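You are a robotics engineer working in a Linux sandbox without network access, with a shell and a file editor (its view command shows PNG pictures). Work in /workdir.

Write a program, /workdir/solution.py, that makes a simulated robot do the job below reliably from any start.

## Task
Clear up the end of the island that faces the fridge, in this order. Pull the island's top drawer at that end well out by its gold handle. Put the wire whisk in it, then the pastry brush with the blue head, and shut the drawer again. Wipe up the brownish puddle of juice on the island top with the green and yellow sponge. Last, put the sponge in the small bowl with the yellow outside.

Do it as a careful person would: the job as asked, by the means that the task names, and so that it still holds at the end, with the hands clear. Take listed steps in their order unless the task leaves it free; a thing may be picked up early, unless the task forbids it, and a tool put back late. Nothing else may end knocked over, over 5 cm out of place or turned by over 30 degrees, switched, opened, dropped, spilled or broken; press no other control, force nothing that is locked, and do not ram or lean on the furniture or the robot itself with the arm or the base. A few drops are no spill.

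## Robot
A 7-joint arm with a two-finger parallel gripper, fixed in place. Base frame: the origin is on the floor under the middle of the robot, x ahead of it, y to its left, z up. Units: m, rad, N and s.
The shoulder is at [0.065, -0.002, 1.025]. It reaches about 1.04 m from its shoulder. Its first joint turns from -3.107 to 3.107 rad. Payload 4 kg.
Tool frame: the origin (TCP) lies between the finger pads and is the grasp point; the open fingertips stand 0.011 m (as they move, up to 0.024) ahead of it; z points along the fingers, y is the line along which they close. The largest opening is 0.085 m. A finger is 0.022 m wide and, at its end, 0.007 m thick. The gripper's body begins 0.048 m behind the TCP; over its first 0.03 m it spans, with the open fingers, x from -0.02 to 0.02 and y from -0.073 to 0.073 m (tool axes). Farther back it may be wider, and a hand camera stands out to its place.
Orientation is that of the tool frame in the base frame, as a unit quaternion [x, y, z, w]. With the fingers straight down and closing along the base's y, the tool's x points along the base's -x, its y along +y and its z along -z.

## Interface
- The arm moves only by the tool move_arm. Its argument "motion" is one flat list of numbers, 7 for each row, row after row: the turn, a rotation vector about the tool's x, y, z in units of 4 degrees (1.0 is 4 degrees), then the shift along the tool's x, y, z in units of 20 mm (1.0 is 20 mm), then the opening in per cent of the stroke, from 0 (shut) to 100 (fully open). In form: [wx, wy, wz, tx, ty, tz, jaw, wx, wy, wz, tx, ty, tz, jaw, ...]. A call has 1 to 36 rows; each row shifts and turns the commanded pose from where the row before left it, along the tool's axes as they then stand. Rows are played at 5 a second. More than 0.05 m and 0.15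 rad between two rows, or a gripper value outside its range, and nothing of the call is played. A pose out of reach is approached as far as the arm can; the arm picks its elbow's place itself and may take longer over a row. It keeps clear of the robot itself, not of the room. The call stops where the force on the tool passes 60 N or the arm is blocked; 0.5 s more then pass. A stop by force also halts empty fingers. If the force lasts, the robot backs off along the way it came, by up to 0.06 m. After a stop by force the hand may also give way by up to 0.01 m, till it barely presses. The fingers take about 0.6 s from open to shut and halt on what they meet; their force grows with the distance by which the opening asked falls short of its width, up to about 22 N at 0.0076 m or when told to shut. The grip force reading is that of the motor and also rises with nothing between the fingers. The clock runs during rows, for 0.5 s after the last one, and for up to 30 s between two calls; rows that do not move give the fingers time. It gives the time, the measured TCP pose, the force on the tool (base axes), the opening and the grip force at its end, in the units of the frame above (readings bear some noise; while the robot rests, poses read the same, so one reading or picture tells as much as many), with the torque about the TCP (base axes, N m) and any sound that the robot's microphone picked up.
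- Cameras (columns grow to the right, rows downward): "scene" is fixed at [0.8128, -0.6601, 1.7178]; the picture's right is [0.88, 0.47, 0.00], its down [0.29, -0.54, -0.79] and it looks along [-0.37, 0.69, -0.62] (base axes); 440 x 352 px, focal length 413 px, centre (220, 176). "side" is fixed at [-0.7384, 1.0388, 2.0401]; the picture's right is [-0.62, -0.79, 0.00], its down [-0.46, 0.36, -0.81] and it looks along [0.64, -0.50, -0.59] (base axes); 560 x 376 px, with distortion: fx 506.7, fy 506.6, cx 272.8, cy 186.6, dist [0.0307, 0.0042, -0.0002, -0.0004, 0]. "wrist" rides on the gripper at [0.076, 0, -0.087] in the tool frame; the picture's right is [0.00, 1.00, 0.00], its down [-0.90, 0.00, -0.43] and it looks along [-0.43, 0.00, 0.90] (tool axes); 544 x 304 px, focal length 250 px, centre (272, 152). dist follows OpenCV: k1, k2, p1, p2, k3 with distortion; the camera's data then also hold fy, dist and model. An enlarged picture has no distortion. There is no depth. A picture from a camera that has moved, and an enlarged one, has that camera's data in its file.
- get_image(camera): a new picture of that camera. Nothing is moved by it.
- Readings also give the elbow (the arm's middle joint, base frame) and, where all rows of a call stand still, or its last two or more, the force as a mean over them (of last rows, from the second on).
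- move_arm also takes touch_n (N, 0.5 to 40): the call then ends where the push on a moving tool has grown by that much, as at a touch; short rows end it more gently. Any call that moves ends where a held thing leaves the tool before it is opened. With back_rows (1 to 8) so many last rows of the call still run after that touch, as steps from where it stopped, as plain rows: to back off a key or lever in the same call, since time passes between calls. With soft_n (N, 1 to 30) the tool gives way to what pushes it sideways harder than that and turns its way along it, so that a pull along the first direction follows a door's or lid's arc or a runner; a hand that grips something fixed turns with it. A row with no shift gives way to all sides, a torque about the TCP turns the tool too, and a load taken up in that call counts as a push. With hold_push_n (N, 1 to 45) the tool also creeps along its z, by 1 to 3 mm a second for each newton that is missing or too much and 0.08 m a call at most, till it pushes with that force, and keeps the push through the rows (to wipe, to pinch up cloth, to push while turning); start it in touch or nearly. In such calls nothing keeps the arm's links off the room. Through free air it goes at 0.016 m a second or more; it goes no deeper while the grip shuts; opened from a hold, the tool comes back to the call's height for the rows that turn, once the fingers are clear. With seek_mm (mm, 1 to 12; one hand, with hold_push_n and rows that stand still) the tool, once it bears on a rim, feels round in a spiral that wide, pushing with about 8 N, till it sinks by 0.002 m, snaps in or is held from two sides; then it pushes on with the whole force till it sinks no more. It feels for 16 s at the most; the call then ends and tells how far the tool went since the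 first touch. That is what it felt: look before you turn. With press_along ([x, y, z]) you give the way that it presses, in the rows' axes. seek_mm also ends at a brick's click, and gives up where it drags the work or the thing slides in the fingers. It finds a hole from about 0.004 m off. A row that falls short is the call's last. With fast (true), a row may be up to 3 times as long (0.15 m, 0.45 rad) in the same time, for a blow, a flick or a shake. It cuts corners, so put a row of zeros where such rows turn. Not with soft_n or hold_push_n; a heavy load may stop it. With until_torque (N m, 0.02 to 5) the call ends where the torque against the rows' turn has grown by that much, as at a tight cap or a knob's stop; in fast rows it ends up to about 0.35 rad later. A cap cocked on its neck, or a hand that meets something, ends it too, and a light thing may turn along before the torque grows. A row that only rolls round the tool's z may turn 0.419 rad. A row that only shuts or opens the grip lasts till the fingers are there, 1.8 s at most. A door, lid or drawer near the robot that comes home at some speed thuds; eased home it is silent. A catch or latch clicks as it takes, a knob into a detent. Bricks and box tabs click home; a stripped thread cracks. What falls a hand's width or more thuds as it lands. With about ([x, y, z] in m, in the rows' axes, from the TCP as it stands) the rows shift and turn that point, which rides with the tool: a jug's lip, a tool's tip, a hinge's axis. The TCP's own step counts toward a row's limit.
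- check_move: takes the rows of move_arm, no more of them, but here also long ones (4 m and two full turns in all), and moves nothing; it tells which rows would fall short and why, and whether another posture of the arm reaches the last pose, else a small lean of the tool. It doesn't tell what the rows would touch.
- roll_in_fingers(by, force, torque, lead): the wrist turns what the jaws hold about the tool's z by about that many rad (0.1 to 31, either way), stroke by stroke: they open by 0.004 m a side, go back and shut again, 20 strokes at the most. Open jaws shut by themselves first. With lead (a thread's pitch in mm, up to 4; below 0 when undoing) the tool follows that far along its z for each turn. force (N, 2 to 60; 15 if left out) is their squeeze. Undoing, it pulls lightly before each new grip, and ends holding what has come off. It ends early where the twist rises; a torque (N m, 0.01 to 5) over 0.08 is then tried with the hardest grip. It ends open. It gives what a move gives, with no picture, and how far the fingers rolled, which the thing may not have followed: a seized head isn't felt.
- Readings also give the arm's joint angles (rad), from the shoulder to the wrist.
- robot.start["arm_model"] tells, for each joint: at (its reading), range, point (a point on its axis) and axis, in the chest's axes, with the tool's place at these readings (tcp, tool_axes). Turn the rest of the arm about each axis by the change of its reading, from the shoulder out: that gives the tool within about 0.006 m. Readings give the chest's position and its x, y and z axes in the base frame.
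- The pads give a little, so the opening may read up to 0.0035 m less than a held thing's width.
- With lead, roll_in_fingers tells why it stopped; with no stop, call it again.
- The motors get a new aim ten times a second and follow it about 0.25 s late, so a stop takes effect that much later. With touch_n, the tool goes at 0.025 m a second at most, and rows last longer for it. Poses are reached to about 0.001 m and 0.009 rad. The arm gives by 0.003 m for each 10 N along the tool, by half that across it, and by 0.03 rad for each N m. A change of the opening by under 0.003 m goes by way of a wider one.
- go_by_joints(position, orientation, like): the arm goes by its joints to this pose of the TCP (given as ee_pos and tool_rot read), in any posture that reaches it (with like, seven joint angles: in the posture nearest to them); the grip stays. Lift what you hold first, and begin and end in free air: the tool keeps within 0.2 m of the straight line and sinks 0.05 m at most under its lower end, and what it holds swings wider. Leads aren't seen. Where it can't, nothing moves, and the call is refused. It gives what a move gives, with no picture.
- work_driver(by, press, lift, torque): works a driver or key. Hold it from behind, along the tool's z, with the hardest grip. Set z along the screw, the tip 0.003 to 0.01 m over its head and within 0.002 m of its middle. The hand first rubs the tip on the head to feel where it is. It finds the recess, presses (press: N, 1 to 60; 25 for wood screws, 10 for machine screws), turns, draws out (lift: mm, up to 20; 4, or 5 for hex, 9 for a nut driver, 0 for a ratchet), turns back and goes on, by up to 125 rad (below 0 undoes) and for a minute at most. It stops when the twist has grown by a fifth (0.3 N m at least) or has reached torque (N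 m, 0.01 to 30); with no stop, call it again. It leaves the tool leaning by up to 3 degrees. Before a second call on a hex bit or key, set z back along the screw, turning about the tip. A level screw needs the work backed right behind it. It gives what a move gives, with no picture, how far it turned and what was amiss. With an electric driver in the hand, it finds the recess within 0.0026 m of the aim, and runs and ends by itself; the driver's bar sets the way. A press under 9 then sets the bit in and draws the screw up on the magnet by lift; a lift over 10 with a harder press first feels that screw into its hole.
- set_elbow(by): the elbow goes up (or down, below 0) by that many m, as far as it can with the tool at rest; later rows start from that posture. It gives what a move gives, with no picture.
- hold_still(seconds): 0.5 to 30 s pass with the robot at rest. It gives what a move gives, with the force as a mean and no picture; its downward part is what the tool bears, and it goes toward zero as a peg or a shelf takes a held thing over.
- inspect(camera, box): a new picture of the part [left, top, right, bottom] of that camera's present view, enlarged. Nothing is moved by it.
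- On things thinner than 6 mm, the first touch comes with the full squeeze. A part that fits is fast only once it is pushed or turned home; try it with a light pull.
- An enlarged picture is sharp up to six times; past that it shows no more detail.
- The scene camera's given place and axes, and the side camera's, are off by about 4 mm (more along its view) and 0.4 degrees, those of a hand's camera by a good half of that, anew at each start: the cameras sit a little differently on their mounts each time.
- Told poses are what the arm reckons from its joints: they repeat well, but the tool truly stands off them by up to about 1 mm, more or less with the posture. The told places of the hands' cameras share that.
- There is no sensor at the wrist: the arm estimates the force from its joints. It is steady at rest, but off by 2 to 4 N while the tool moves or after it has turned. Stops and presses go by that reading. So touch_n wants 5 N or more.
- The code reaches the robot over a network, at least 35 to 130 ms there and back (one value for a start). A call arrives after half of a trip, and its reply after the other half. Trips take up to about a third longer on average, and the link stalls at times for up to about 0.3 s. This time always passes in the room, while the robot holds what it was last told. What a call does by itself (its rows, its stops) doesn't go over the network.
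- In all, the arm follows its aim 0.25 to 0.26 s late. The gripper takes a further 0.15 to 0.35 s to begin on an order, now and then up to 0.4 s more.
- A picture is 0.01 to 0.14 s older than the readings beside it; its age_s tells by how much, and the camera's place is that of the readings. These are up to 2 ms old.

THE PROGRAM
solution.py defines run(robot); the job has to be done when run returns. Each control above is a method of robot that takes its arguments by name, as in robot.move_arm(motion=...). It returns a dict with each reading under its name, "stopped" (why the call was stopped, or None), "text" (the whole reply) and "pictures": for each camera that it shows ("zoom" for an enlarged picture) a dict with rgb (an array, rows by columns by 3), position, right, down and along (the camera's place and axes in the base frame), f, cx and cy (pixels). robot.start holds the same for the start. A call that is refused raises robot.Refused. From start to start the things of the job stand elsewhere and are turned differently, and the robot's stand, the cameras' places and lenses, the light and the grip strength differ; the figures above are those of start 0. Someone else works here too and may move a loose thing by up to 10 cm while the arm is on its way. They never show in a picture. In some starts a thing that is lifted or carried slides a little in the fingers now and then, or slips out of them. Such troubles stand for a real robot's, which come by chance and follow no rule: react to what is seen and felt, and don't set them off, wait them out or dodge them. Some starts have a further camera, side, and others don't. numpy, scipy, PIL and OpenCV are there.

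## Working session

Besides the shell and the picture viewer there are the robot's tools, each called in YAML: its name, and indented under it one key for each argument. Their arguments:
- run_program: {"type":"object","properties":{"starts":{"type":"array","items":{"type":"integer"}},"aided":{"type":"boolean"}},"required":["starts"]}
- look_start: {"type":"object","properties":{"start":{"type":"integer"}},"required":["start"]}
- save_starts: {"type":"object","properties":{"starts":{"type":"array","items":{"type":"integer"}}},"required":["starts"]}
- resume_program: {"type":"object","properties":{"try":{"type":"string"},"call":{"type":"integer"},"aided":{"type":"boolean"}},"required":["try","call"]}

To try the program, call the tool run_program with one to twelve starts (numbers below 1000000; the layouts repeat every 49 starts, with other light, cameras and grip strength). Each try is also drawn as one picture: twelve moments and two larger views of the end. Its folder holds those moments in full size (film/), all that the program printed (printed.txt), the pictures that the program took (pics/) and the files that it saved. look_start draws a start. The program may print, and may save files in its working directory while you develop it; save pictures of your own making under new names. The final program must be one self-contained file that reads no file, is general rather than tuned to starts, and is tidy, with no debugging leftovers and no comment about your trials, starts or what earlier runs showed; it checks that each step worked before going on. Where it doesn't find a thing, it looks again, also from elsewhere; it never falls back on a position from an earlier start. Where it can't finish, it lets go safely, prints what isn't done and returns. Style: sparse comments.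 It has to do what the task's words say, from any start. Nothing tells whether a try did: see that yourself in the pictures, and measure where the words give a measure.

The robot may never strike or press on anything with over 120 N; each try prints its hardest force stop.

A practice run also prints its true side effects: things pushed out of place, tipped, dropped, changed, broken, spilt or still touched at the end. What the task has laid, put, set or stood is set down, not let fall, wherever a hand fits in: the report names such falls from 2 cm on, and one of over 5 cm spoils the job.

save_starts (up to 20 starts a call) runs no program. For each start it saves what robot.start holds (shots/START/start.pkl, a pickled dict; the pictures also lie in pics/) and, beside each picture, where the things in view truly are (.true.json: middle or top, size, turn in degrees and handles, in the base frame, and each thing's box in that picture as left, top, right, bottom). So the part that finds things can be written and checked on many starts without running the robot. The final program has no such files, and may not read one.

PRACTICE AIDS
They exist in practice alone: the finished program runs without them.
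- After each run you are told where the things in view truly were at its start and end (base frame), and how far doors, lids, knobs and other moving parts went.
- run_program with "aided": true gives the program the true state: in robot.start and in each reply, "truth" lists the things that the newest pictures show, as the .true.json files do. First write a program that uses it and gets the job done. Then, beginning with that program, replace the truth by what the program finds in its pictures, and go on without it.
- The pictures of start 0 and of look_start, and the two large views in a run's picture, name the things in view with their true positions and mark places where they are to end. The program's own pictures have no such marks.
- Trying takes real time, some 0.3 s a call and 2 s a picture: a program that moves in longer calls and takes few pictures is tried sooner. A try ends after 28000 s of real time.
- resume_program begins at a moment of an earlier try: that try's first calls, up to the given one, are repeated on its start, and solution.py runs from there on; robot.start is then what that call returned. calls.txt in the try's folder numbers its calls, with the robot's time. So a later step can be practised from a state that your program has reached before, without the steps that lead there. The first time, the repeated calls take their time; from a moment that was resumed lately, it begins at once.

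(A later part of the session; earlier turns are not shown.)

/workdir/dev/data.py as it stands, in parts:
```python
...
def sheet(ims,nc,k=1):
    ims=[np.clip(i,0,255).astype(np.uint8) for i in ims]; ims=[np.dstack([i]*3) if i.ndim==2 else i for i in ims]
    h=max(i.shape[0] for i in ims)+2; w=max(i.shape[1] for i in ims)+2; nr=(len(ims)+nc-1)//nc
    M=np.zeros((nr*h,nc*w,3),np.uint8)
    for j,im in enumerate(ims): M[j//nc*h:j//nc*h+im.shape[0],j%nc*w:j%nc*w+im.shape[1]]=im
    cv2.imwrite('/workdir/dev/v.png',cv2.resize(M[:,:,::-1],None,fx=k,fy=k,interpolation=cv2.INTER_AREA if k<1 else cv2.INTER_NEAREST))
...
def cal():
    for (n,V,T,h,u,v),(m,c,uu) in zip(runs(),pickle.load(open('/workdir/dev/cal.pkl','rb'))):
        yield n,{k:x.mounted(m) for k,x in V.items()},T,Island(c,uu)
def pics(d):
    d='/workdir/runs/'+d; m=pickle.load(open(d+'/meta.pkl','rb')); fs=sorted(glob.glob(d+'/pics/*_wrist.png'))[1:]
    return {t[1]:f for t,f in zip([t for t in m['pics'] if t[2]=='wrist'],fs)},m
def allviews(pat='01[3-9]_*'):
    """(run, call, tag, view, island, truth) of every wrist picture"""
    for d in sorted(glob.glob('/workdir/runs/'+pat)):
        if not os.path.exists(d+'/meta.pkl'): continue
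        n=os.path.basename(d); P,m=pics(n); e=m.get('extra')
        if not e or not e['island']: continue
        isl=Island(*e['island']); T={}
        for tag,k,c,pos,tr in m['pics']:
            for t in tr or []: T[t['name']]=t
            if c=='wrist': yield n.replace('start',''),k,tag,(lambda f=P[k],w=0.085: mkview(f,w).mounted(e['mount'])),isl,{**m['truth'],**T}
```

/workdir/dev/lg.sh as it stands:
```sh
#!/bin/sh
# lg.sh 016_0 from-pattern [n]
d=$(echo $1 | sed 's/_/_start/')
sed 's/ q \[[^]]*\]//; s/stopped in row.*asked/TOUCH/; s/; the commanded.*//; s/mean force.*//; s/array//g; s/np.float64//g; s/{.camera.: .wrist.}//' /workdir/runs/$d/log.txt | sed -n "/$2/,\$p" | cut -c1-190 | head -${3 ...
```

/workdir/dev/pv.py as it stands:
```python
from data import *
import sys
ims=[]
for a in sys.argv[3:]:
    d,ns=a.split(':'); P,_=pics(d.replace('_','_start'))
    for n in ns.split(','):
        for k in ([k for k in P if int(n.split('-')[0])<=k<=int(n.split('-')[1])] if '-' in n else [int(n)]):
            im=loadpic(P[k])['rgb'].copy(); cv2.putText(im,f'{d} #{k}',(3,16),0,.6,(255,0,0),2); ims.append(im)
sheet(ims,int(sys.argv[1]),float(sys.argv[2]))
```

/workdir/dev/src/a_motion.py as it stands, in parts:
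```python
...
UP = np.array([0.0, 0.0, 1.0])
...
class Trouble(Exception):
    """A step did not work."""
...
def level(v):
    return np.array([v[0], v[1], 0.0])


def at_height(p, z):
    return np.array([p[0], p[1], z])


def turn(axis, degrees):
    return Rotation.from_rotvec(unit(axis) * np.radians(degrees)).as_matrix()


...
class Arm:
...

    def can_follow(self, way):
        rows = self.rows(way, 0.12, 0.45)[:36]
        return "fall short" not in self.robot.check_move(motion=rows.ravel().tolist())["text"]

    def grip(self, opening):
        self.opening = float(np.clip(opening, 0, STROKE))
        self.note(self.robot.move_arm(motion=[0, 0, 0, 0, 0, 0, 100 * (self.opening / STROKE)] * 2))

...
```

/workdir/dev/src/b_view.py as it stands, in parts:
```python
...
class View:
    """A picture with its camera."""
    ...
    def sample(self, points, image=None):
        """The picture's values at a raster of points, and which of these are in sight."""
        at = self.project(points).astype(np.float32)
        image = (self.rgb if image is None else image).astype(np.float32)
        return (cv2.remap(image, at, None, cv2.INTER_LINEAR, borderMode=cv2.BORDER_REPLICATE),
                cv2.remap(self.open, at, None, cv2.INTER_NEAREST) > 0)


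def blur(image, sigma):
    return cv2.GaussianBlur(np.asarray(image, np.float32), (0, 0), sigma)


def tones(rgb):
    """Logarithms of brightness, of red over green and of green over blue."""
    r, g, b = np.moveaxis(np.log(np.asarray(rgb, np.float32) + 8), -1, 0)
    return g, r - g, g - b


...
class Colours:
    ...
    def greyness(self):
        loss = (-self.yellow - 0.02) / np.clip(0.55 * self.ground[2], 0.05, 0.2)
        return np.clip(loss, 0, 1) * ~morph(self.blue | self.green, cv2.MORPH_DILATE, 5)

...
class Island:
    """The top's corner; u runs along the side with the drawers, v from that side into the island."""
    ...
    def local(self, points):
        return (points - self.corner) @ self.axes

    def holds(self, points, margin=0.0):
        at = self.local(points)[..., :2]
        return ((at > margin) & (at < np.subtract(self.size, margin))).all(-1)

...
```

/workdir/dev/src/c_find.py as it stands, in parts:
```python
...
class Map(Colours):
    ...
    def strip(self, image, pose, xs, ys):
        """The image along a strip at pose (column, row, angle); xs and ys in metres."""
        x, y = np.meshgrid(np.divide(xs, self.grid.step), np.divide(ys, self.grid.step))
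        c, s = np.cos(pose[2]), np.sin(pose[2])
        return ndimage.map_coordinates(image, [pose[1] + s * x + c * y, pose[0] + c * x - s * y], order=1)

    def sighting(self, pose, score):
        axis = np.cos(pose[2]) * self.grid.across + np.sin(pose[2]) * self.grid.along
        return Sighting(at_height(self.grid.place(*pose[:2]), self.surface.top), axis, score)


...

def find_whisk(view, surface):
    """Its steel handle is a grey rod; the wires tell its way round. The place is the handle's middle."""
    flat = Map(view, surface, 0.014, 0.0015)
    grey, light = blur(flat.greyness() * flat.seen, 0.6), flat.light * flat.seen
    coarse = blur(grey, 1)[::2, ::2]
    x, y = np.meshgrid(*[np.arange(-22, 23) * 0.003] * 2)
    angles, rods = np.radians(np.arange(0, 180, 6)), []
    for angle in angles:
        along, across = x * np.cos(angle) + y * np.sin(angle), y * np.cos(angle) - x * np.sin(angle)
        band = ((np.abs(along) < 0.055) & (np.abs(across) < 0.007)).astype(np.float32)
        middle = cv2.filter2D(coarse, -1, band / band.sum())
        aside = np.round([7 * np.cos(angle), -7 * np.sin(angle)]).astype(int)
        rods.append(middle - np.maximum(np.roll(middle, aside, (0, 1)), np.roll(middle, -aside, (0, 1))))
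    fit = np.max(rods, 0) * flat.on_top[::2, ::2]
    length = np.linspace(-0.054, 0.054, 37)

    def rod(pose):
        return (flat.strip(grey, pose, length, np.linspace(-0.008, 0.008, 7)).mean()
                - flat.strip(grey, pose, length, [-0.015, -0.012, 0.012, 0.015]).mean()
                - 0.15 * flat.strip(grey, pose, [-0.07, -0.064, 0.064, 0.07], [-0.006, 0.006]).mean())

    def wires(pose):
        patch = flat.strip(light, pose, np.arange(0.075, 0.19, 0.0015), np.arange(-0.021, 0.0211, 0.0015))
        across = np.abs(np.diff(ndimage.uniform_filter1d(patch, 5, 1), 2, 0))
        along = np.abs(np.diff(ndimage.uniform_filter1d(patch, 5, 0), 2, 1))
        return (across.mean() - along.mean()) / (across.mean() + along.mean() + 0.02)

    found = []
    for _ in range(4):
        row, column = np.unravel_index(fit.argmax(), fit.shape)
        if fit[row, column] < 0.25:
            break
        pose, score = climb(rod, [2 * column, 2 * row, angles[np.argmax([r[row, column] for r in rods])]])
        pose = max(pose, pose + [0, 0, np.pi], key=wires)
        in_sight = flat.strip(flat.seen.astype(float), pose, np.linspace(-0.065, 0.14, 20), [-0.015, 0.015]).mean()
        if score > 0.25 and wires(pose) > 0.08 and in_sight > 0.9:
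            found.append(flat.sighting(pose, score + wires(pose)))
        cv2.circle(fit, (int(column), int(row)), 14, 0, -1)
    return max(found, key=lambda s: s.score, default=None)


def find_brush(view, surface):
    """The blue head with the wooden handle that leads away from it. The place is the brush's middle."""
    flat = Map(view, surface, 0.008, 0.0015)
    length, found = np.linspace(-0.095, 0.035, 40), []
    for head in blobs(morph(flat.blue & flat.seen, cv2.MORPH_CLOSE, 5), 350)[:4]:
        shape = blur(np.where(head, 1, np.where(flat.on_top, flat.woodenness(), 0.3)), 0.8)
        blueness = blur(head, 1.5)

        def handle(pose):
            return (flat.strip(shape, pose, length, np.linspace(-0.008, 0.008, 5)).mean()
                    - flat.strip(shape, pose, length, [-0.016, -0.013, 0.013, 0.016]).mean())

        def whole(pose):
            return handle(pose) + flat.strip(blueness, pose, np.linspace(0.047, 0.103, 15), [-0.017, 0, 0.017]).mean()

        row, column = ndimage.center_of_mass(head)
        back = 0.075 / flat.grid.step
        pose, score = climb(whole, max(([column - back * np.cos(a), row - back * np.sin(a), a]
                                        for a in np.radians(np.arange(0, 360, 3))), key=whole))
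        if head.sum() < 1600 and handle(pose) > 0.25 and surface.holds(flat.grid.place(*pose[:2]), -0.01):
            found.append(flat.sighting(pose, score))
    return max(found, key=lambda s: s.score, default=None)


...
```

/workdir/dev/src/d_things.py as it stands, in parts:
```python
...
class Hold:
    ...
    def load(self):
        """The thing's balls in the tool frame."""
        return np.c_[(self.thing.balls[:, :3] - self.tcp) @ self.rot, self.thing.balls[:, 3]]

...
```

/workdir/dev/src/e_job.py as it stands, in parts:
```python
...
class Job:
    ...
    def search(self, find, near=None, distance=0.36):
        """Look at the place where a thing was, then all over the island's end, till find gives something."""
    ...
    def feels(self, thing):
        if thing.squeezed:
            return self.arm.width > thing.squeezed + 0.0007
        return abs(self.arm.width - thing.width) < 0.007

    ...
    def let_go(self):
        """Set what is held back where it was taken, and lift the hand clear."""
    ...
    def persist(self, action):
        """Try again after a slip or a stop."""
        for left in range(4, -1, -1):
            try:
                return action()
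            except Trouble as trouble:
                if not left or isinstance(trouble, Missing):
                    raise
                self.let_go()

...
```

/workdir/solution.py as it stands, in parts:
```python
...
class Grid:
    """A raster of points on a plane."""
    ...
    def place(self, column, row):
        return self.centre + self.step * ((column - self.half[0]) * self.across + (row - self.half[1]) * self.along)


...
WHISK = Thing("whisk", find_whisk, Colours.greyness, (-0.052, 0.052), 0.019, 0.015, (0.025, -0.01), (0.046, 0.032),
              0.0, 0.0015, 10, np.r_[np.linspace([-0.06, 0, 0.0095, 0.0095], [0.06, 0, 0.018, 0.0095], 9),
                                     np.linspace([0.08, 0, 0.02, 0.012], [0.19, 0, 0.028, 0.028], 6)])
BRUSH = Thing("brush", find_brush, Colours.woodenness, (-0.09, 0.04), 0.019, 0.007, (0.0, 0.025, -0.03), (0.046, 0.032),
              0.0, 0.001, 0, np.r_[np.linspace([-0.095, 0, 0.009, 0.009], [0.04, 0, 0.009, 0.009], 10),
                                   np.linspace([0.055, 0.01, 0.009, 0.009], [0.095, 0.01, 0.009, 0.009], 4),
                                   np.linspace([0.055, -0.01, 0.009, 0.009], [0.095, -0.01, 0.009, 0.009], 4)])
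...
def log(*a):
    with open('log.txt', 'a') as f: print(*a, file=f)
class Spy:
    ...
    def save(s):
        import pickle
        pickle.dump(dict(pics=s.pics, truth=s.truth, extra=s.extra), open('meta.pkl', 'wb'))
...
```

```bash
cd /workdir/dev; ./lg.sh 017_5 '== brush' 125 | grep -v 'rank\|follow_bowl\|get_image' | cut -c1-150
```

```text
== brush
#57 140.0 move 8  [0.2967, 0.4311, 1.1627] F [0.9, 0.2, -1.3] w 0.0853 0.1  
#58 142.0 go_b 0  [0.297, 0.4311, 1.1622] F [2.0, 0.5, -1.7] w 0.0853 0.1 dq 0.02 
   > locate (([0.3152, 0.4697, 0.9098]), ([0.9669, 0.2552, 0.    ]), 1.42) 0.8s
   > resting ((0.91), (0.0)) 0.0s
#60 149.3 move 8  [0.3146, 0.4712, 1.0155] F [1.9, 0.9, -1.8] w 0.0459 0.0  
   > refind (([0.3153, 0.4693, 0.9098]), ([0.9721, 0.2348, 0.    ]), 0.82) 0.1s
#62 150.5 move 2  [0.3149, 0.4683, 0.9753] F [2.0, 0.2, -1.4] w 0.0459 0.0  
#63 152.9 move 9 {'touch_n': 8} [0.3155, 0.4693, 0.9346] F [-0.1, 1.6, 0.1] w 0.0459 0.1  
#64 154.5 move 2  [0.3158, 0.4696, 0.9344] F [0.6, 0.9, 0.4] w 0.0201 42.7  
   > slid 0.0 0.0s
   MOVED 66 pastry brush [0.318 0.471 0.947] by [-1.  1. 31.] in tool [ 3. -0. 19.] 13.0
#66 155.9 move 3  [0.3151, 0.47, 0.9658] F [0.6, 0.2, -0.8] w 0.0201 43.1  
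   MOVED 67 pastry brush [0.385 0.453 0.916] by [ 67. -18. -31.] in tool [-82.  -3.  49.] 15.0
#67 158.0 move 14  [0.4672, 0.4549, 0.9653] F [1.0, -1.9, 1.0] w 0.0 34.4  stopped in row 8: the held thing left the tool
#68 159.0 move 2  [0.4643, 0.4573, 1.0202] F [-0.3, -0.4, -1.7] w 0.0 34.7  
#69 161.4 move 8  [0.4382, 0.4224, 1.1624] F [-0.4, 0.2, 0.4] w 0.0853 0.0  
#70 163.6 go_b 0  [0.4387, 0.4232, 1.1628] F [0.4, 0.2, 0.3] w 0.0853 0.1 dq 0.02 
#72 165.9 move 4  [0.3576, 0.417, 1.1617] F [-0.1, -0.1, -0.1] w 0.0853 0.0  
#73 167.3 go_b 0  [0.3587, 0.4177, 1.162] F [-0.8, 0.4, 0.6] w 0.0853 0.1 dq 0.01 
   > locate (([0.381 , 0.4521, 0.9098]), ([0.9697, 0.2443, 0.    ]), 1.4) 1.5s
   > resting ((0.91), (0.0)) 0.0s
#75 173.9 move 8  [0.3801, 0.4527, 1.0153] F [-0.9, 0.7, 1.1] w 0.0462 0.1  
#76 175.1 go_b 0  [0.381, 0.4524, 1.015] F [-1.0, 0.2, 0.2] w 0.0462 0.1 dq 0.04 
   > refind (([0.3807, 0.4532, 0.9098]), ([0.9656, 0.2602, 0.    ]), 0.83) 0.1s
#78 176.3 move 2  [0.3805, 0.453, 0.9753] F [0.3, -0.4, 0.5] w 0.0462 0.1  
#79 178.7 move 9 {'touch_n': 8} [0.3808, 0.453, 0.9345] F [-2.6, -0.6, -0.3] w 0.0462 0.0  
#80 180.6 move 2  [0.3808, 0.4531, 0.9349] F [-2.0, -0.7, -0.7] w 0.0201 43.0  
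   > slid 0.002 0.0s
   MOVED 82 pastry brush [0.385 0.452 0.946] by [ 0. -2. 30.] in tool [ 4.  1. 19.] 15.0
#82 181.9 move 3  [0.3811, 0.4517, 0.9652] F [0.2, -0.3, -0.3] w 0.0201 42.9  
   MOVED 83 pastry brush [0.445 0.457 0.916] by [ 60.   5. -30.] in tool [-76. -22.  46.] 4.0
#83 184.1 move 11  [0.521, 0.435, 0.9623] F [1.3, -2.0, 0.8] w 0.0 33.9  stopped in row 8: the held thing left the tool
#84 185.1 move 2  [0.5194, 0.4373, 1.019] F [-0.1, 2.3, -1.3] w 0.0 34.8  
#85 187.5 move 8  [0.4894, 0.4053, 1.1625] F [-0.2, 1.6, -0.7] w 0.0847 0.0  
#87 189.7 move 4  [0.4161, 0.4257, 1.1628] F [-1.0, -0.5, -1.0] w 0.0847 0.2  
   > locate (([0.4412, 0.4595, 0.9098]), ([0.9953, 0.0971, 0.    ]), 1.37) 1.6s
   > resting ((0.91), (0.0)) 0.0s
#89 196.5 move 8  [0.4423, 0.4594, 1.015] F [0.2, 0.1, -1.3] w 0.0459 0.0  
   > refind (([0.4413, 0.4582, 0.9098]), ([0.9975, 0.0706, 0.    ]), 0.8) 0.1s
#91 197.7 move 2  [0.4411, 0.4577, 0.9754] F [0.3, -0.2, -1.6] w 0.0459 0.1  
#92 200.1 move 9 {'touch_n': 8} [0.4415, 0.458, 0.9343] F [-2.0, 0.1, 2.2] w 0.0459 0.1  
#93 201.7 move 2  [0.4415, 0.458, 0.9346] F [-2.0, 0.2, 2.4] w 0.0201 42.6  
   > slid 0.0 0.0s
   MOVED 95 pastry brush [0.441 0.461 0.916] by [-4.  3.  0.] in tool [-0. -1. 49.] 2.0
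#95 203.1 move 3  [0.4411, 0.4599, 0.9651] F [0.2, 0.6, 1.4] w 0.0 34.9  
#96 203.9 move 2  [0.441, 0.4602, 0.9666] F [-1.0, 0.7, 3.7] w 0.0 34.9  stopped in row 2: the held thing left the tool
#97 206.3 move 8  [0.4144, 0.4272, 1.1608] F [-1.3, 1.7, 1.5] w 0.0847 0.1  
   > locate (([0.4368, 0.4625, 0.9098]), ([0.9974, 0.0726, 0.    ]), 1.31) 0.7s
   > resting ((0.91), (0.0)) 0.0s
#99 212.8 move 8  [0.4362, 0.4627, 1.0166] F [-0.4, 0.5, 0.9] w 0.0459 0.1  
   > refind (([0.4369, 0.4615, 0.9098]), ([0.9991, 0.0432, 0.    ]), 0.8) 0.1s
#101 213.9 move 2  [0.4375, 0.4617, 0.9738] F [-1.5, 0.6, 0.8] w 0.0459 0.0  
#102 216.1 move 8 {'touch_n': 8} [0.4368, 0.4615, 0.9358] F [1.0, 1.3, 0.6] w 0.0459 0.0  
#103 217.7 move 2  [0.4365, 0.4609, 0.9364] F [0.1, 0.1, 2.7] w 0.0197 43.0  
   > slid 0.002 0.0s
   MOVED 105 pastry brush [0.441 0.463 0.944] by [ 0.  2. 28.] in tool [ 5. -0. 21.] 2.0
#105 218.8 move 2  [0.4362, 0.4627, 0.9647] F [-0.2, -0.7, 0.4] w 0.0197 43.1  
   MOVED 106 pastry brush [0.523 0.309 0.944] by [  82. -154.    0.] in tool [ 5.  0. 21.] 0.0
#106 221.1 move 8  [0.5183, 0.3093, 0.9652] F [0.7, 0.7, 1.5] w 0.0197 42.9  
   > slid 0.0 0.0s
   MOVED 108 pastry brush [0.525 0.312 0.774] by [   2.    3. -171.] in tool [ 4.  1. 20.] 0.0
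#108 229.0 move 36 {'touch_n': 7} [0.5209, 0.3126, 0.7944] F [-1.5, 0.0, -1.4] w 0.0197 42.5  
   MOVED 109 pastry brush [0.526 0.322 0.75 ] by [  1.  10. -24.] in tool [ 5.  1. 22.] 0.0
#109 231.1 move 8 {'touch_n': 7} [0.5211, 0.3226, 0.7715] F [0.9, -0.5, 1.0] w 0.0197 43.2  TOUCH
   MOVED 110 pastry brush [0.526 0.325 0.752] by [0. 3. 2.] in tool [ 5. -2. 19.] -1.0
#110 233.0 move 2  [0.5207, 0.323, 0.7714] F [0.8, -0.9, 0.3] w 0.0303 0.0  
#111 235.8 move 11  [0.5188, 0.3091, 0.9653] F [1.4, 0.2, -0.8] w 0.0303 0.1  
#112 239.7 move 16  [0.419, 0.255, 1.0808] F [0.4, -0.2, -0.4] w 0.0853 0.0  
#113 241.8 go_b 0  [0.4189, 0.2543, 1.0807] F [0.2, -0.7, -0.4] w 0.0853 0.1 dq 0.06 
== shut
#115 244.6 move 8  [0.4751, 0.1975, 0.9412] F [0.0, 0.6, 1.4] w 0.0337 0.0  
#116 246.0 go_b 0  [0.475, 0.1959, 0.94] F [0.2, -0.4, 0.7] w 0.0337 0.1 dq 0.02 
#117 248.2 move 8  [0.5156, 0.1064, 0.8285] F [0.7, -0.7, 1.9] w 0.0337 0.1  
#118 249.2 move 2  [0.5166, 0.1493, 0.8093] F [0.0, -1.4, -0.7] w 0.0337 0.0  
#119 251.2 move 7 {'touch_n': 8} [0.5166, 0.1802, 0.7952] F [-0.5, 1.2, 1.0] w 0.0337 0.1  
#120 252.8 move 2  [0.5175, 0.1814, 0.7986] F [-0.2, 3.1, 7.8] w 0.0136 42.6  
   MOVED 121 whisk [0.326 0.516 0.769] by [  0. 169.   0.] in tool [-192.  -39.  163.] 179.0
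   MOVED 121 pastry brush [0.526 0.494 0.752] by [  0. 169.   0.] in tool [  8. -15. 151.] -1.0
#121 260.2 move 34 {'touch_n': 18} [0.5175, 0.3498, 0.7985] F [0.9, 1.2, 3.4] w 0.0136 42.9  
   MOVED 122 whisk [0.326 0.528 0.769] by [ 0. 12.  0.] in tool [-192.  -39.  163.] 179.0
   MOVED 122 pastry brush [0.526 0.506 0.752] by [ 0. 12.  0.] in tool [  8. -15. 150.] -1.0
#122 263.3 move 18 {'touch_n': 7} [0.5174, 0.3623, 0.7985] F [-1.7, 1.5, 0.7] w 0.0136 42.9  heard: click | TOUCH
#123 264.7 move 2  [0.5174, 0.3623, 0.7985] F [-0.5, 1.3, 0.9] w 0.034 0.2  
#124 265.7 move 2  [0.5175, 0.3165, 0.8187] F [-1.0, 0.9, -0.3] w 0.034 0.1  
== wipe
```

```bash
cd /workdir/dev; ./lg.sh 017_31 '== whisk' 90 | grep -v 'follow_bowl\|get_image' | cut -c1-150
```

```text
== whisk
   > rank (45, 0.59) 0.2s
#34 93.1 move 8  [0.4186, -0.0861, 1.1611] F [-2.1, -1.4, 2.0] w 0.0852 0.1  
   > rank (33, 0.42) 0.2s
#36 97.7 move 5  [0.5184, -0.0377, 1.2421] F [-1.4, -1.2, 1.5] w 0.0852 0.1  
#37 99.4 go_b 0  [0.5176, -0.037, 1.2412] F [-1.3, -1.7, 1.9] w 0.0852 0.1 dq 0.35 
#38 101.6 move 8  [0.5746, 0.0225, 1.367] F [-1.2, -2.4, 1.9] w 0.0852 0.0  
#39 104.4 go_b 0  [0.5739, 0.0216, 1.3669] F [-1.1, -1.9, 1.6] w 0.0852 0.0 dq 0.05 
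#40 107.4 move 12  [0.2933, -0.0701, 1.1949] F [-1.6, -1.7, 1.3] w 0.0852 0.0  
#41 108.7 go_b 0  [0.2925, -0.0702, 1.1968] F [-2.2, -2.2, 1.7] w 0.0852 0.2 dq 0.00 
   > locate (([0.3902, 0.0021, 0.9096]), ([ 0.7433, -0.669 ,  0.    ]), 0.65) 5.7s
   > resting ((0.91), (0.0)) 0.0s
   > rank (52, 1.27) 0.3s
   > rank (139, 1.91) 1.0s
#43 119.6 move 8  [0.4178, 0.1173, 1.1406] F [-1.9, -1.3, 1.3] w 0.0464 0.0  
#44 121.8 go_b 0  [0.4178, 0.1175, 1.1407] F [-1.4, -2.0, 1.0] w 0.0464 0.2 dq 0.07 
#45 125.6 move 16  [0.4077, -0.0149, 1.0157] F [-1.1, -0.2, 2.3] w 0.0464 0.1  
#46 127.4 go_b 0  [0.4086, -0.0148, 1.0154] F [-1.4, -1.7, 2.0] w 0.0464 0.0 dq 0.03 
   > refind None 0.1s
   > rank (44, 0.21) 0.2s
#48 130.0 move 8  [0.3952, -0.0369, 1.1627] F [-2.0, -2.0, 1.1] w 0.0852 0.1  
#49 132.8 go_b 0  [0.3956, -0.0372, 1.1632] F [-1.9, -3.3, 1.9] w 0.0852 0.1 dq 0.02 
   > rank (37, 0.43) 0.2s
#51 138.7 move 12  [0.2866, -0.0621, 1.1952] F [-1.1, -2.4, 1.8] w 0.0852 0.0  
   > rank (26, 0.36) 0.2s
#53 143.8 move 8  [0.4178, 0.0842, 1.2822] F [-1.9, -3.1, 2.4] w 0.0852 0.0  
#54 144.9 go_b 0  [0.4181, 0.0836, 1.2812] F [-2.2, -2.9, 1.7] w 0.0852 0.1 dq 0.02 
#55 147.9 move 8  [0.5538, 0.283, 1.2076] F [-2.0, -2.3, 1.3] w 0.0852 0.1  
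#56 149.9 go_b 0  [0.5534, 0.2835, 1.2078] F [-1.9, -1.8, 1.1] w 0.0852 0.0 dq 0.00 
   > rank (35, 0.09) 0.2s
#58 154.7 move 8  [0.5126, 0.2781, 1.1618] F [-3.0, -1.3, 3.1] w 0.0852 0.2  
   > locate (([0.6109, 0.3335, 0.9096]), ([-0.8628, -0.5056,  0.    ]), 1.08) 10.3s
   > resting ((0.91), (0.0)) 0.0s
   > rank (35, 0.14) 0.2s
   > rank (175, 0.68) 1.1s
#60 163.8 move 8  [0.5864, 0.3194, 1.0163] F [-2.1, -1.9, 2.9] w 0.0464 0.1  
#61 165.1 go_b 0  [0.5868, 0.319, 1.0166] F [-1.7, -2.5, 2.9] w 0.0464 0.0 dq 0.02 
   > refind (([0.6116, 0.3323, 0.9096]), ([-0.8772, -0.4802,  0.    ]), 0.6) 0.3s
#63 166.5 move 2  [0.5874, 0.3192, 0.9758] F [-1.6, -1.9, 2.7] w 0.0464 0.0  
#64 168.7 move 8 {'touch_n': 8} [0.5874, 0.3191, 0.9363] F [-0.1, 0.3, 0.5] w 0.0464 0.1  
#65 170.1 move 2  [0.5873, 0.3192, 0.9367] F [-0.2, 0.9, 0.6] w 0.02 34.4  
   > slid 0.006 0.0s
   MOVED 67 whisk [0.549 0.297 0.982] by [-1. -1. 45.] in tool [-42.   1. -10.] -152.0
#67 171.6 move 4  [0.5866, 0.3187, 0.9824] F [-0.1, 0.6, -1.6] w 0.02 35.0  
   MOVED 68 whisk [ 0.422 -0.115  0.984] by [-127. -412.    2.] in tool [-42.   0. -10.] -46.0
#68 176.2 move 20  [0.3909, -0.0844, 0.9841] F [0.6, 2.1, -3.2] w 0.02 35.2  
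   > slid 0.0 0.0s
   MOVED 70 whisk [ 0.424 -0.117  0.813] by [   2.   -2. -171.] in tool [-42.   1. -10.] -46.0
#70 184.2 move 36 {'touch_n': 7} [0.3928, -0.087, 0.8129] F [-0.5, -0.1, 1.5] w 0.02 34.5  
   MOVED 71 whisk [ 0.436 -0.107  0.771] by [ 12.  10. -42.] in tool [-42.   1. -11.] -46.0
#71 187.2 move 12 {'touch_n': 7} [0.4046, -0.0766, 0.7705] F [0.4, 0.8, -1.1] w 0.02 34.6  TOUCH
   MOVED 72 whisk [ 0.441 -0.102  0.769] by [ 5.  5. -2.] in tool [-43.   7.  -7.] -46.0
#72 188.6 move 2  [0.4048, -0.0766, 0.7713] F [0.6, 1.4, 0.2] w 0.0296 0.1  
#73 191.4 move 11  [0.3907, -0.0853, 0.9837] F [-0.7, -0.8, -2.1] w 0.0296 0.0  
   > rank (35, 0.17) 0.2s
#74 193.8 move 8  [0.3885, -0.1346, 0.9984] F [-0.3, -0.4, -0.4] w 0.0852 0.1  
#75 195.4 go_b 0  [0.3891, -0.1334, 0.9991] F [-1.1, -2.7, -1.5] w 0.0852 0.0 dq 0.01 
#76 197.7 move 8  [0.3991, -0.1933, 1.0805] F [0.4, -2.0, -0.3] w 0.0852 0.1  
#77 199.6 go_b 0  [0.4001, -0.1937, 1.08] F [-0.2, -3.6, 0.5] w 0.0852 0.1 dq 0.01 
== brush
   > rank (44, 0.32) 0.2s
#79 202.9 move 4  [0.4241, -0.0797, 1.1008] F [0.4, -2.2, 0.5] w 0.0852 0.1  
#80 204.4 go_b 0  [0.4243, -0.0803, 1.1004] F [-0.3, -2.6, -0.3] w 0.0852 0.1 dq 0.04 
#81 205.9 move 4  [0.4196, 0.0224, 1.1302] F [-0.2, -2.0, -1.1] w 0.0852 0.0  
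#82 207.5 go_b 0  [0.4198, 0.0218, 1.1302] F [0.0, -2.3, -0.9] w 0.0852 0.1 dq 0.16 
#83 208.9 move 4  [0.3944, 0.1132, 1.1619] F [-0.5, -2.5, -0.6] w 0.0852 0.1  
#84 211.2 go_b 0  [0.3954, 0.1129, 1.1623] F [-0.1, -3.0, -0.2] w 0.0852 0.0 dq 0.01 
   > locate (([0.4368, 0.1278, 0.9096]), ([ 0.7074, -0.7068,  0.    ]), 1.47) 0.8s
   > resting ((0.91), (0.0)) 0.0s
   > rank (56, 0.31) 0.2s
   > rank (129, 2.15) 1.0s
```

```bash
cd /workdir/dev; python3 pv.py 3 0.8 017_31:1-16,35,42,47; python3 - <<'E'
import sys; sys.path.insert(0,'/workdir/dev')
from data import *
for r,k,tag,V,isl,T in allviews('017_start31'):
    if k<60:
        s=find_whisk(V(),isl); print(k,tag,s and (np.round(isl.local(s.place),3),round(s.score,2)))
E
```

```text
4 survey (array([0.086, 0.33 , 0.   ]), np.float64(0.58))
7 survey (array([0.326, 0.001, 0.   ]), np.float64(0.6))
9 survey None
16 survey None
21 open None
23 open (array([0.025, 0.464, 0.   ]), np.float64(1.46))
33 open (array([0.46 , 0.002, 0.   ]), np.float64(0.83))
35 whisk None
42 whisk (array([ 0.183, -0.004,  0.   ]), np.float64(0.65))
47 whisk (array([0.078, 0.054, 0.   ]), np.float64(0.49))
50 whisk None
52 whisk None
57 whisk (array([0.104, 0.381, 0.   ]), np.float64(1.0))
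59 whisk (array([0.105, 0.386, 0.   ]), np.float64(1.08))
```

View /workdir/dev/v.png

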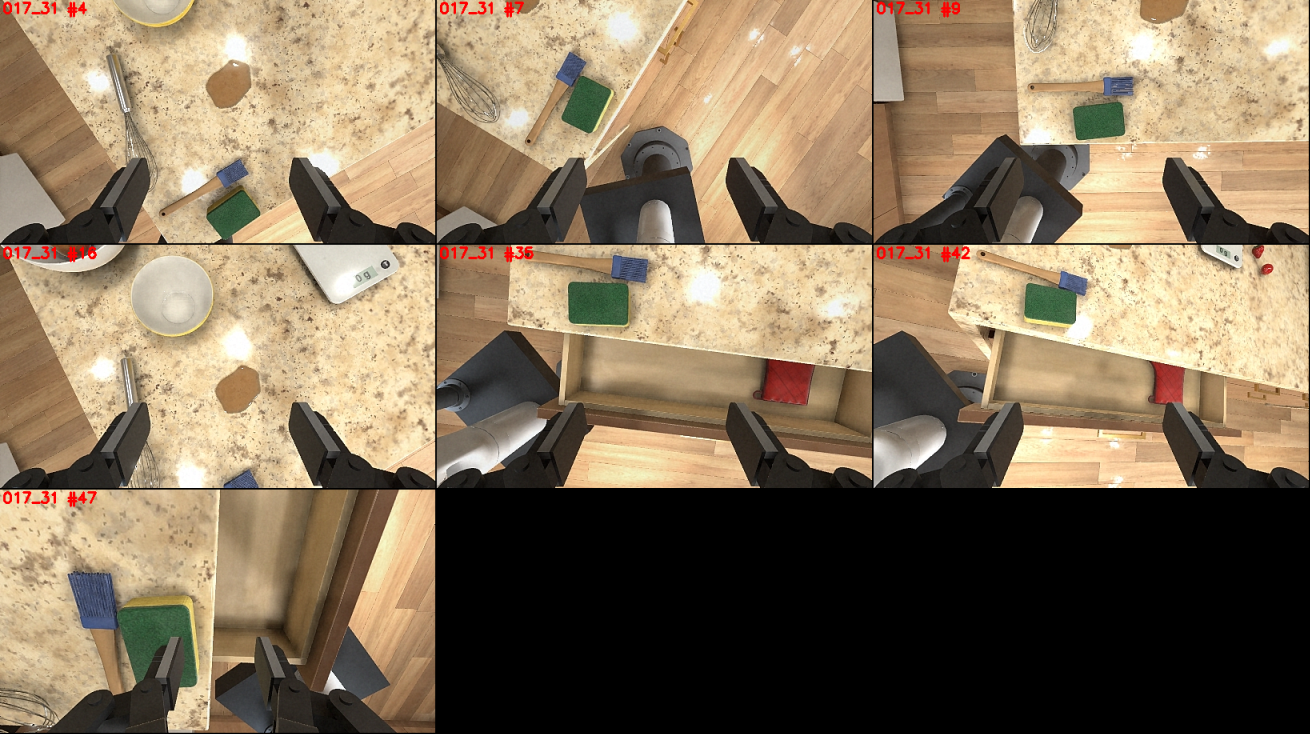

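```bash
cd /workdir/dev; cat > t18.py <<'E'
from data import *
import sys
from multiprocessing import Pool
def items():
    for r,k,tag,V,isl,T in allviews(sys.argv[1] if len(sys.argv)>1 else '01[3-9]_*'): yield r,k,tag,V(),isl,T
    for r,V,T,isl in cal():
        for k,v in V.items(): yield r,k,'cal',v,isl,T
out=[]
for r,k,tag,v,isl,T in items():
    if v.position[2]>1.15 and v.axes[2,2]<-.6: out.append((r,k,tag,v.__dict__,(isl.corner,isl.u),T))
pickle.dump(out,open('/tmp/views.pkl','wb')); print(len(out))
E
python3 - <<'E'
s=open('/workdir/dev/data.py').read()
s=s.replace("""        isl=Island(*e['island']); T={}
""","""        isl=Island(*e['island']); T={}
        for tag,k,c,pos,tr in m['pics'][::-1]:
            for t in tr or []: T[t['name']]=t
""").replace("{**m['truth'],**T}","{**m['truth'],**T,'_now':[t['name'] for t in tr or []]}")
s+='''def saved():
    for r,k,tag,vd,ii,T in pickle.load(open('/tmp/views.pkl','rb')):
        v=View.__new__(View); v.__dict__=vd; yield r,k,tag,v,Island(*ii),T
'''
open('/workdir/dev/data.py','w').write(s)
E
python3 t18.py
cat > t19.py <<'E'
from data import *
import sys,inspect
from multiprocessing import Pool
cv2.setNumThreads(1)
src=open('src/c_find.py').read(); a=src.index('def find_whisk'); b=src.index('def find_brush')
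f=src[a:b].replace("        if score > 0.25 and","""        if in_sight>.9 and score>.2:
            xs,ys=np.arange(-.09,.23,.0015),np.arange(-.036,.0361,.0015)
            C.append((flat.sighting(pose,score),wires(pose),np.dstack([flat.strip(flat.rgb[...,c],pose,xs,ys) for c in range(3)]),flat.strip(flat.seen*1.,pose,xs,ys)))
        if score > 0.25 and""")
exec(f)
D=list(saved())
def one(i):
    global C
    r,k,tag,v,isl,T=D[i]; C=[]; find_whisk(v,isl); t=T['whisk']; a=turn(UP,t['yaw'])@[1,0,0]; h=np.array(t['centre'])-a*.07
    on=t['centre'][2]>.9 and t['centre'][2]<.945
    rgb,seen=v.sample(np.array([[at_height(h,.925)+a*x for x in np.linspace(-.07,.2,20)]]))
    return (r,k,on and seen.all()),[(r,k,bool(on and np.linalg.norm(level(s.place-h))<.02 and s.axis@a>.98),on and np.linalg.norm(level(s.place-h))<.1,s.score,w,p,m) for s,w,p,m in C]
with Pool(2) as P: R=P.map(one,range(len(D)))
pickle.dump(R,open('/tmp/wh.pkl','wb'))
E
time python3 t19.py; python3 - <<'E'
import sys; sys.path.insert(0,'/workdir/dev')
from data import *
R=pickle.load(open('/tmp/wh.pkl','rb')); C=[c for _,cs in R for c in cs]
P=[c for c in C if c[2]]; N=[c for c in C if not c[2]]
print(len(P),len(N),'fully visible',sum(h[2] for h,_ in R),'missed',[h[:2] for h,cs in R if h[2] and not any(c[2] for c in cs)])
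print('pos rod',np.percentile([c[4] for c in P],[0,5,50]),'wires',np.percentile([c[5] for c in P],[0,5,50]))
N=[c for c in N if c[4]>.25 and c[5]>.08]; N.sort(key=lambda c:-c[4]-c[5]); P.sort(key=lambda c:c[4]+c[5]); print(len(N))
ims=[]
for c in N[:24]+P[:16]:
    im=cv2.resize(c[6],None,fx=1.5,fy=1.5).astype(np.uint8); cv2.putText(im,f'{c[0]} {c[1]} {c[2]} {c[4]:.2f} {c[5]:.2f}',(2,11),0,.45,(255,0,0),1); ims.append(im)
sheet(ims,4)
E
```

```text
370
171 383 fully visible 42 missed []
pos rod [0.354 0.526 0.68 ] wires [0.357 0.372 0.485]
153
real	5m36.686s
user	10m25.755s
sys	0m3.906s
```

View /workdir/dev/v.png

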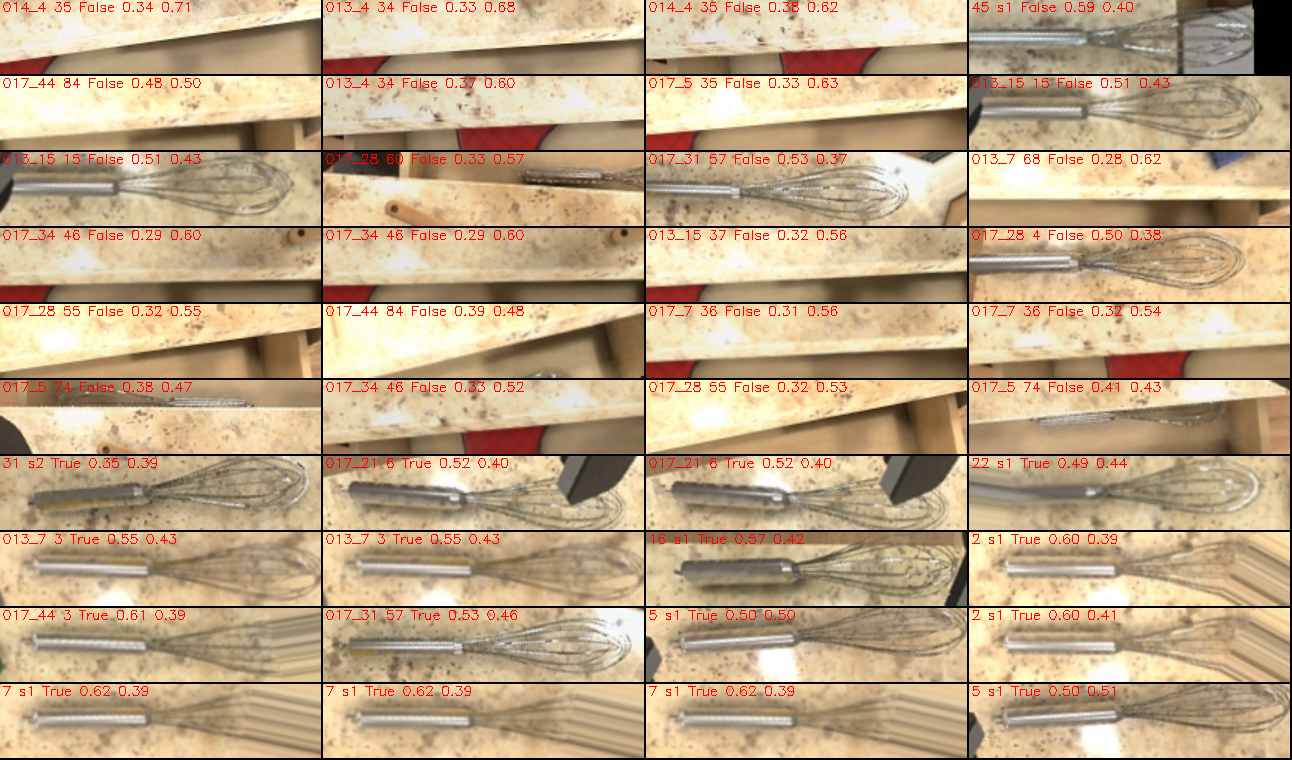

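```bash
cd /workdir/dev; python3 - <<'E'
from data import *
R=pickle.load(open('/tmp/wh.pkl','rb')); C=[c for _,cs in R for c in cs]
xs,ys=np.arange(-.09,.23,.0015),np.arange(-.036,.0361,.0015)
F=[]
for c in C:
    L=tones(c[6])[0]
    prof=L[:,np.abs(xs)<.054].mean(1)
    dark=min(prof[(ys>.015)&(ys<.025)].mean(),prof[(ys<-.015)&(ys>-.025)].mean())-prof[np.abs(ys)<.0125].min()
    patch=L[np.abs(ys)<.0211][:,(xs>.075)&(xs<.19)]
    across = np.abs(np.diff(ndimage.uniform_filter1d(patch, 5, 1), 2, 0)); along = np.abs(np.diff(ndimage.uniform_filter1d(patch, 5, 0), 2, 1))
    a,b=np.median(across),np.median(along)
    F.append((c[4],c[5],dark,(a-b)/(a+b+.02)))
F=np.array(F); pos=np.array([c[2] for c in C]); near=np.array([bool(c[3]) for c in C]); neg=~near
for i,n in enumerate('rod wires dark medwires'.split()): print(n,'pos',np.percentile(F[pos,i],[0,2,10,50]),'neg',np.percentile(F[neg,i],[50,90,98,100]))
ok=(F[:,0]>.25)&(F[:,1]>.2)&(F[:,2]>.1)
print(ok[pos].mean(),ok[neg].sum(),[(C[i][0],C[i][1],F[i].round(2)) for i in np.nonzero(ok&neg)[0]])
print([(C[i][0],C[i][1],F[i].round(2)) for i in np.nonzero(ok&near&~pos)[0]])
E
```

```text
rod pos [0.354 0.507 0.547 0.68 ] neg [0.288 0.421 0.476 0.545]
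wires pos [0.357 0.359 0.388 0.485] neg [0.09  0.47  0.609 0.711]
dark pos [-0.198 -0.181 -0.031  0.296] neg [-0.092  0.085  0.181  0.457]
medwires pos [0.046 0.055 0.316 0.425] neg [0.046 0.203 0.291 0.358]
0.8654970760233918 8 [('013_7', 68, array([0.28, 0.62, 0.15, 0.33])), ('014_4', 61, array([0.29, 0.22, 0.14, 0.07])), ('017_5', 59, array([0.33, 0.24, 0.11, 0.05])), ('017_5', 71, array([0.42, 0.4 , 0.13, 0.04])), ('017_5', 71, array([0.42, 0.39, 0.11, 0.07])), ('017_5', 74, array([0.41, 0.43, 0.11, 0.19])), ('017_5', 74, array([0.38, 0.38, 0.14, 0.11])), ('017_5', 88, array([0.25, 0.27, 0.17, 0.04]))]
[('017_28', 4, array([0.5 , 0.38, 0.45, 0.32])), ('017_31', 4, array([0.32, 0.26, 0.2 , 0.18])), ('017_31', 57, array([0.53, 0.37, 0.26, 0.27])), ('42', 's1', array([0.3 , 0.5 , 0.21, 0.47])), ('22', 'whisk', array([0.39, 0.44, 0.39, 0.42])), ('31', 's1', array([0.31, 0.27, 0.16, 0.2 ])), ('31', 's2', array([0.29, 0.31, 0.26, 0.24])), ('45', 's1', array([0.59, 0.4 , 0.27, 0.44]))]
```

```bash
cd /workdir/dev; python3 - <<'E'
s=open('src/c_find.py').read()
s=s.replace('''    grey, light = blur(flat.greyness() * flat.seen, 0.6), flat.light * flat.seen
''','''    grey = blur(flat.greyness() * flat.seen, 0.6)
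    light = np.where(flat.seen & surface.holds(flat.grid.points, 0.015), flat.light, np.nan)
''')
s=s.replace('''    fit = np.max(rods, 0) * flat.on_top[::2, ::2]
''','''    fit = np.max(rods, 0) * np.isfinite(light[::2, ::2])
''')
s=s.replace('''        across = np.abs(np.diff(ndimage.uniform_filter1d(patch, 5, 1), 2, 0))
        along = np.abs(np.diff(ndimage.uniform_filter1d(patch, 5, 0), 2, 1))
        return (across.mean() - along.mean()) / (across.mean() + along.mean() + 0.02)
''','''        across, along = (np.nan_to_num(np.abs(np.diff(ndimage.convolve1d(patch, [0.2] * 5, 1 - k), 2, k))).mean()
                         for k in (0, 1))
        return (across - along) / (across + along + 0.02)
''')
s=s.replace("if score > 0.25 and wires(pose) > 0.08 and","if score > 0.28 and wires(pose) > 0.18 and")
open('src/c_find.py','w').write(s)
s=open('t19.py').read().replace('if score > 0.25 and','if score > 0.28 and'); open('t19.py','w').write(s)
E
export OMP_NUM_THREADS=1 OPENBLAS_NUM_THREADS=1; time python3 t19.py; cat > t20.py <<'E'
from data import *
R=pickle.load(open('/tmp/wh.pkl','rb')); C=[c for _,cs in R for c in cs]
P=[c for c in C if c[2]]; N=[c for c in C if not c[2]]
print(len(P),len(N),'fully visible',sum(h[2] for h,_ in R),'missed',[h[:2] for h,cs in R if h[2] and not any(c[2] for c in cs)])
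print('pos rod',np.percentile([c[4] for c in P],[0,5,50]),'wires',np.percentile([c[5] for c in P],[0,2,5,50]))
N=[c for c in N if c[4]>.25 and c[5]>.1]; N.sort(key=lambda c:-c[4]-c[5]); P.sort(key=lambda c:c[5]); print(len(N))
ims=[]
for c in N[:20]+P[:8]:
    im=cv2.resize(c[6],None,fx=1.5,fy=1.5).astype(np.uint8); cv2.putText(im,f'{c[0]} {c[1]} {c[2]} {c[4]:.2f} {c[5]:.2f}',(2,11),0,.45,(255,0,0),1); ims.append(im)
sheet(ims,4)
E
python3 t20.py
```

```text
170 273 fully visible 42 missed []
pos rod [0.354 0.526 0.68 ] wires [0.357 0.359 0.371 0.486]
28
real	5m40.676s
user	10m27.158s
sys	0m5.488s
```

View /workdir/dev/v.png

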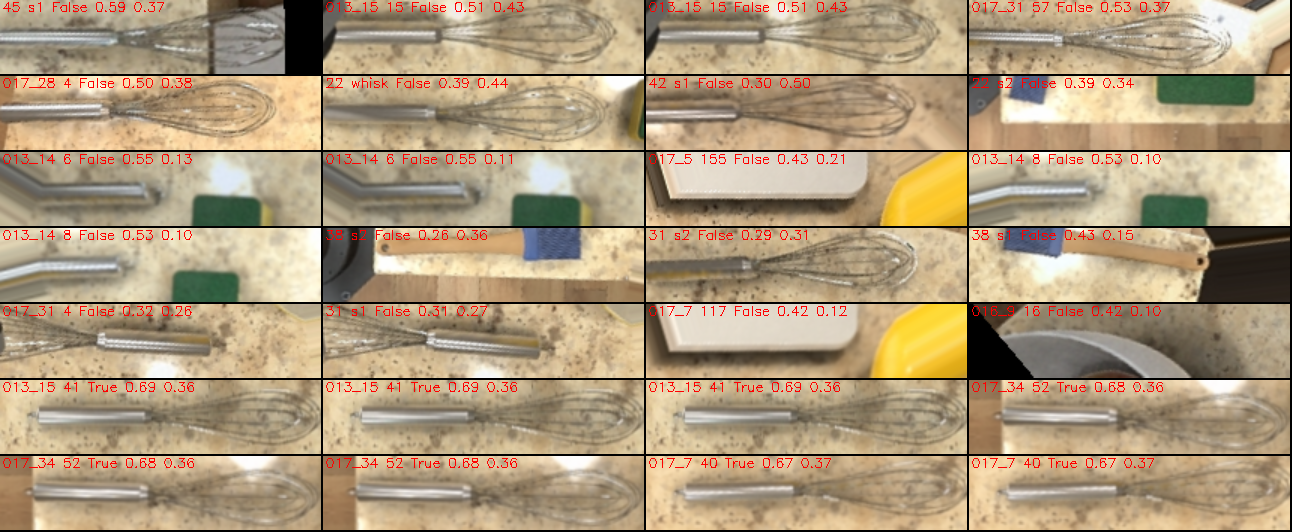

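```bash
cd /workdir/dev; sed -i 's/if score > 0.28 and wires(pose) > 0.18 and/if score > 0.28 and wires(pose) > 0.22 and/' src/c_find.py
python3 - <<'E'
s=open('src/e_job.py').read()
s=s.replace("            return self.arm.width > thing.squeezed + 0.0007","            return self.arm.squeeze > 2")
s=s.replace("for left in range(4, -1, -1):","for left in range(7, -1, -1):")
open('src/e_job.py','w').write(s)
s=open('src/a_motion.py').read()
a=s.index('    def can_follow'); b=s.index('    def grip(')
s=s[:a]+s[b:]
open('src/a_motion.py','w').write(s)
E
cat > src/f_run.py <<'E'


def run(robot):
    job, undone = Job(robot), []

    def step(name, action, *arguments):
        try:
            action(*arguments)
            return True
        except (Trouble, robot.Refused) as trouble:
            undone.append(f"{name} ({trouble})")
            job.let_go()
            return False

    if step("the whole job", job.survey):
        if step("pulling the drawer well out and putting the whisk and the brush in", job.open_drawer):
            for thing in (WHISK, BRUSH):
                step(f"putting the {thing.name} in the drawer", job.stow, thing)
        if job.drawer and job.drawer.out > 0.003:
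            step("shutting the drawer", job.shut_drawer)
        step("wiping up the juice", job.wipe)
        step("putting the sponge in the bowl", job.put_sponge_away)
    print("Not done: " + "; ".join(undone) if undone else "All done.")
E
cat > rfull.py <<'E'
_run=run
def run(robot):
    import traceback, time
    robot=Spy(robot); t0=time.process_time(); J=[]
    def wrap(o,n,show):
        f=getattr(o,n)
        def g(*a,**k):
            t=time.process_time(); r=f(*a,**k); log('   >',n,show(r),'%.1fs'%(time.process_time()-t)); return r
        setattr(o,n,g)
    def stage(n):
        f=getattr(Job,n)
        def g(j,*a):
            J[:]=[j]; robot.tag=a[0].name if a else n.split('_')[0]; log('==',robot.tag); n0=robot.n
            try: return f(j,*a)
            except Exception: log(traceback.format_exc()); raise
            finally: print(robot.n-n0,end=' ')
        setattr(Job,n,g)
    S=lambda s: s and (s.place,s.axis,round(float(s.score),2))
    wrap(Hold,'slid',lambda r:round(r,3)); wrap(Thing,'refind',S); wrap(Job,'locate',S); wrap(Thing,'resting',lambda s:(round(s.place[2],3),round(s.axis[2],2)))
    wrap(Job,'juice_left',lambda r:None if r is None else (len(r),r.mean(0))); wrap(Job,'follow_bowl',str); wrap(Job,'sponge_in_bowl',str)
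    wrap(Arm,'rank',lambda r:(len(r),r and round(float(r[0][0]),2)))
    for t in (WHISK,BRUSH): 
        def g(view,surface,f=t.find,t=t):
            r=f(view,surface)
            if surface.top<.8: log('   > in drawer',t.name,S(r))
            return r
        t.find=g
    i0=Trouble.__init__
    def init(s,*a): i0(s,*a); log('   !!',type(s).__name__,*a)
    Trouble.__init__=init
    for n in 'survey open_drawer stow shut_drawer wipe put_sponge_away'.split(): stage(n)
    try: _run(robot)
    finally:
        j=J[0]; robot.extra=dict(mount=j.mount,island=j.island and (j.island.corner,j.island.u),puddle=j.puddle); robot.save()
E
cat > mk.sh <<'E'
#!/bin/sh
cd /workdir/dev
if [ -z "$1" ]; then cat src/[a-y]_*.py > ../solution.py
elif [ "$1" = full ]; then cat src/[a-z]_*.py rfull.py $2 > ../solution.py
else (cat src/[a-z]_*.py rbase.py $2; echo "STEPS=[globals().get('x_'+s,s) for s in '$1'.split()]") > ../solution.py; fi
python3 -m py_compile ../solution.py && rm -rf ../__pycache__
E
cat > wv.py <<'E'
# wv.py 017 : puddle area before / after, rectified
from data import *
import sys
ims=[]
for d in sorted(glob.glob(f'/workdir/runs/{sys.argv[1]}_*')):
    n=os.path.basename(d); L=list(allviews(n)); pud=pics(n)[1]['extra']['puddle']
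    if pud is None: continue
    G=Grid(pud.mean(0),.075,.001); best={}
    lg=open(d+'/log.txt').read().split('== wipe')[1]
    import re
    ks=[int(x) for x in re.findall(r'#(\d+) get_image[^\n]*\n(?:   MOVED[^\n]*\n)*   > juice_left',lg)]
    k0=int(re.search(r'#(\d+) get_image',lg).group(1))
    for r,k,tag,V,isl,T in L:
        if k==k0 or k in ks:
            im=V().sample(G.points)[0].astype(np.uint8).copy(); cv2.putText(im,f'{r} {k}',(2,11),0,.45,(255,0,0),1); ims.append(im)
sheet(ims,8)
E
python3 wv.py 017; ./mk.sh
```

```text
(no output)
```

View /workdir/dev/v.png

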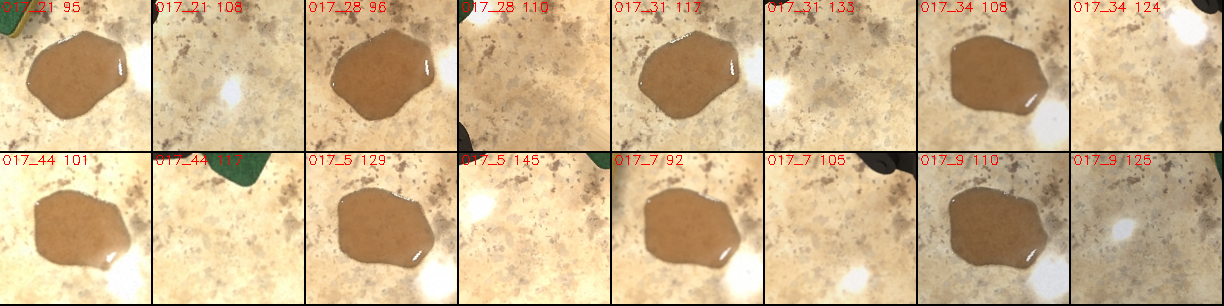

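```bash
cd /workdir/dev; ./mk.sh full
```

```text
(no output)
```

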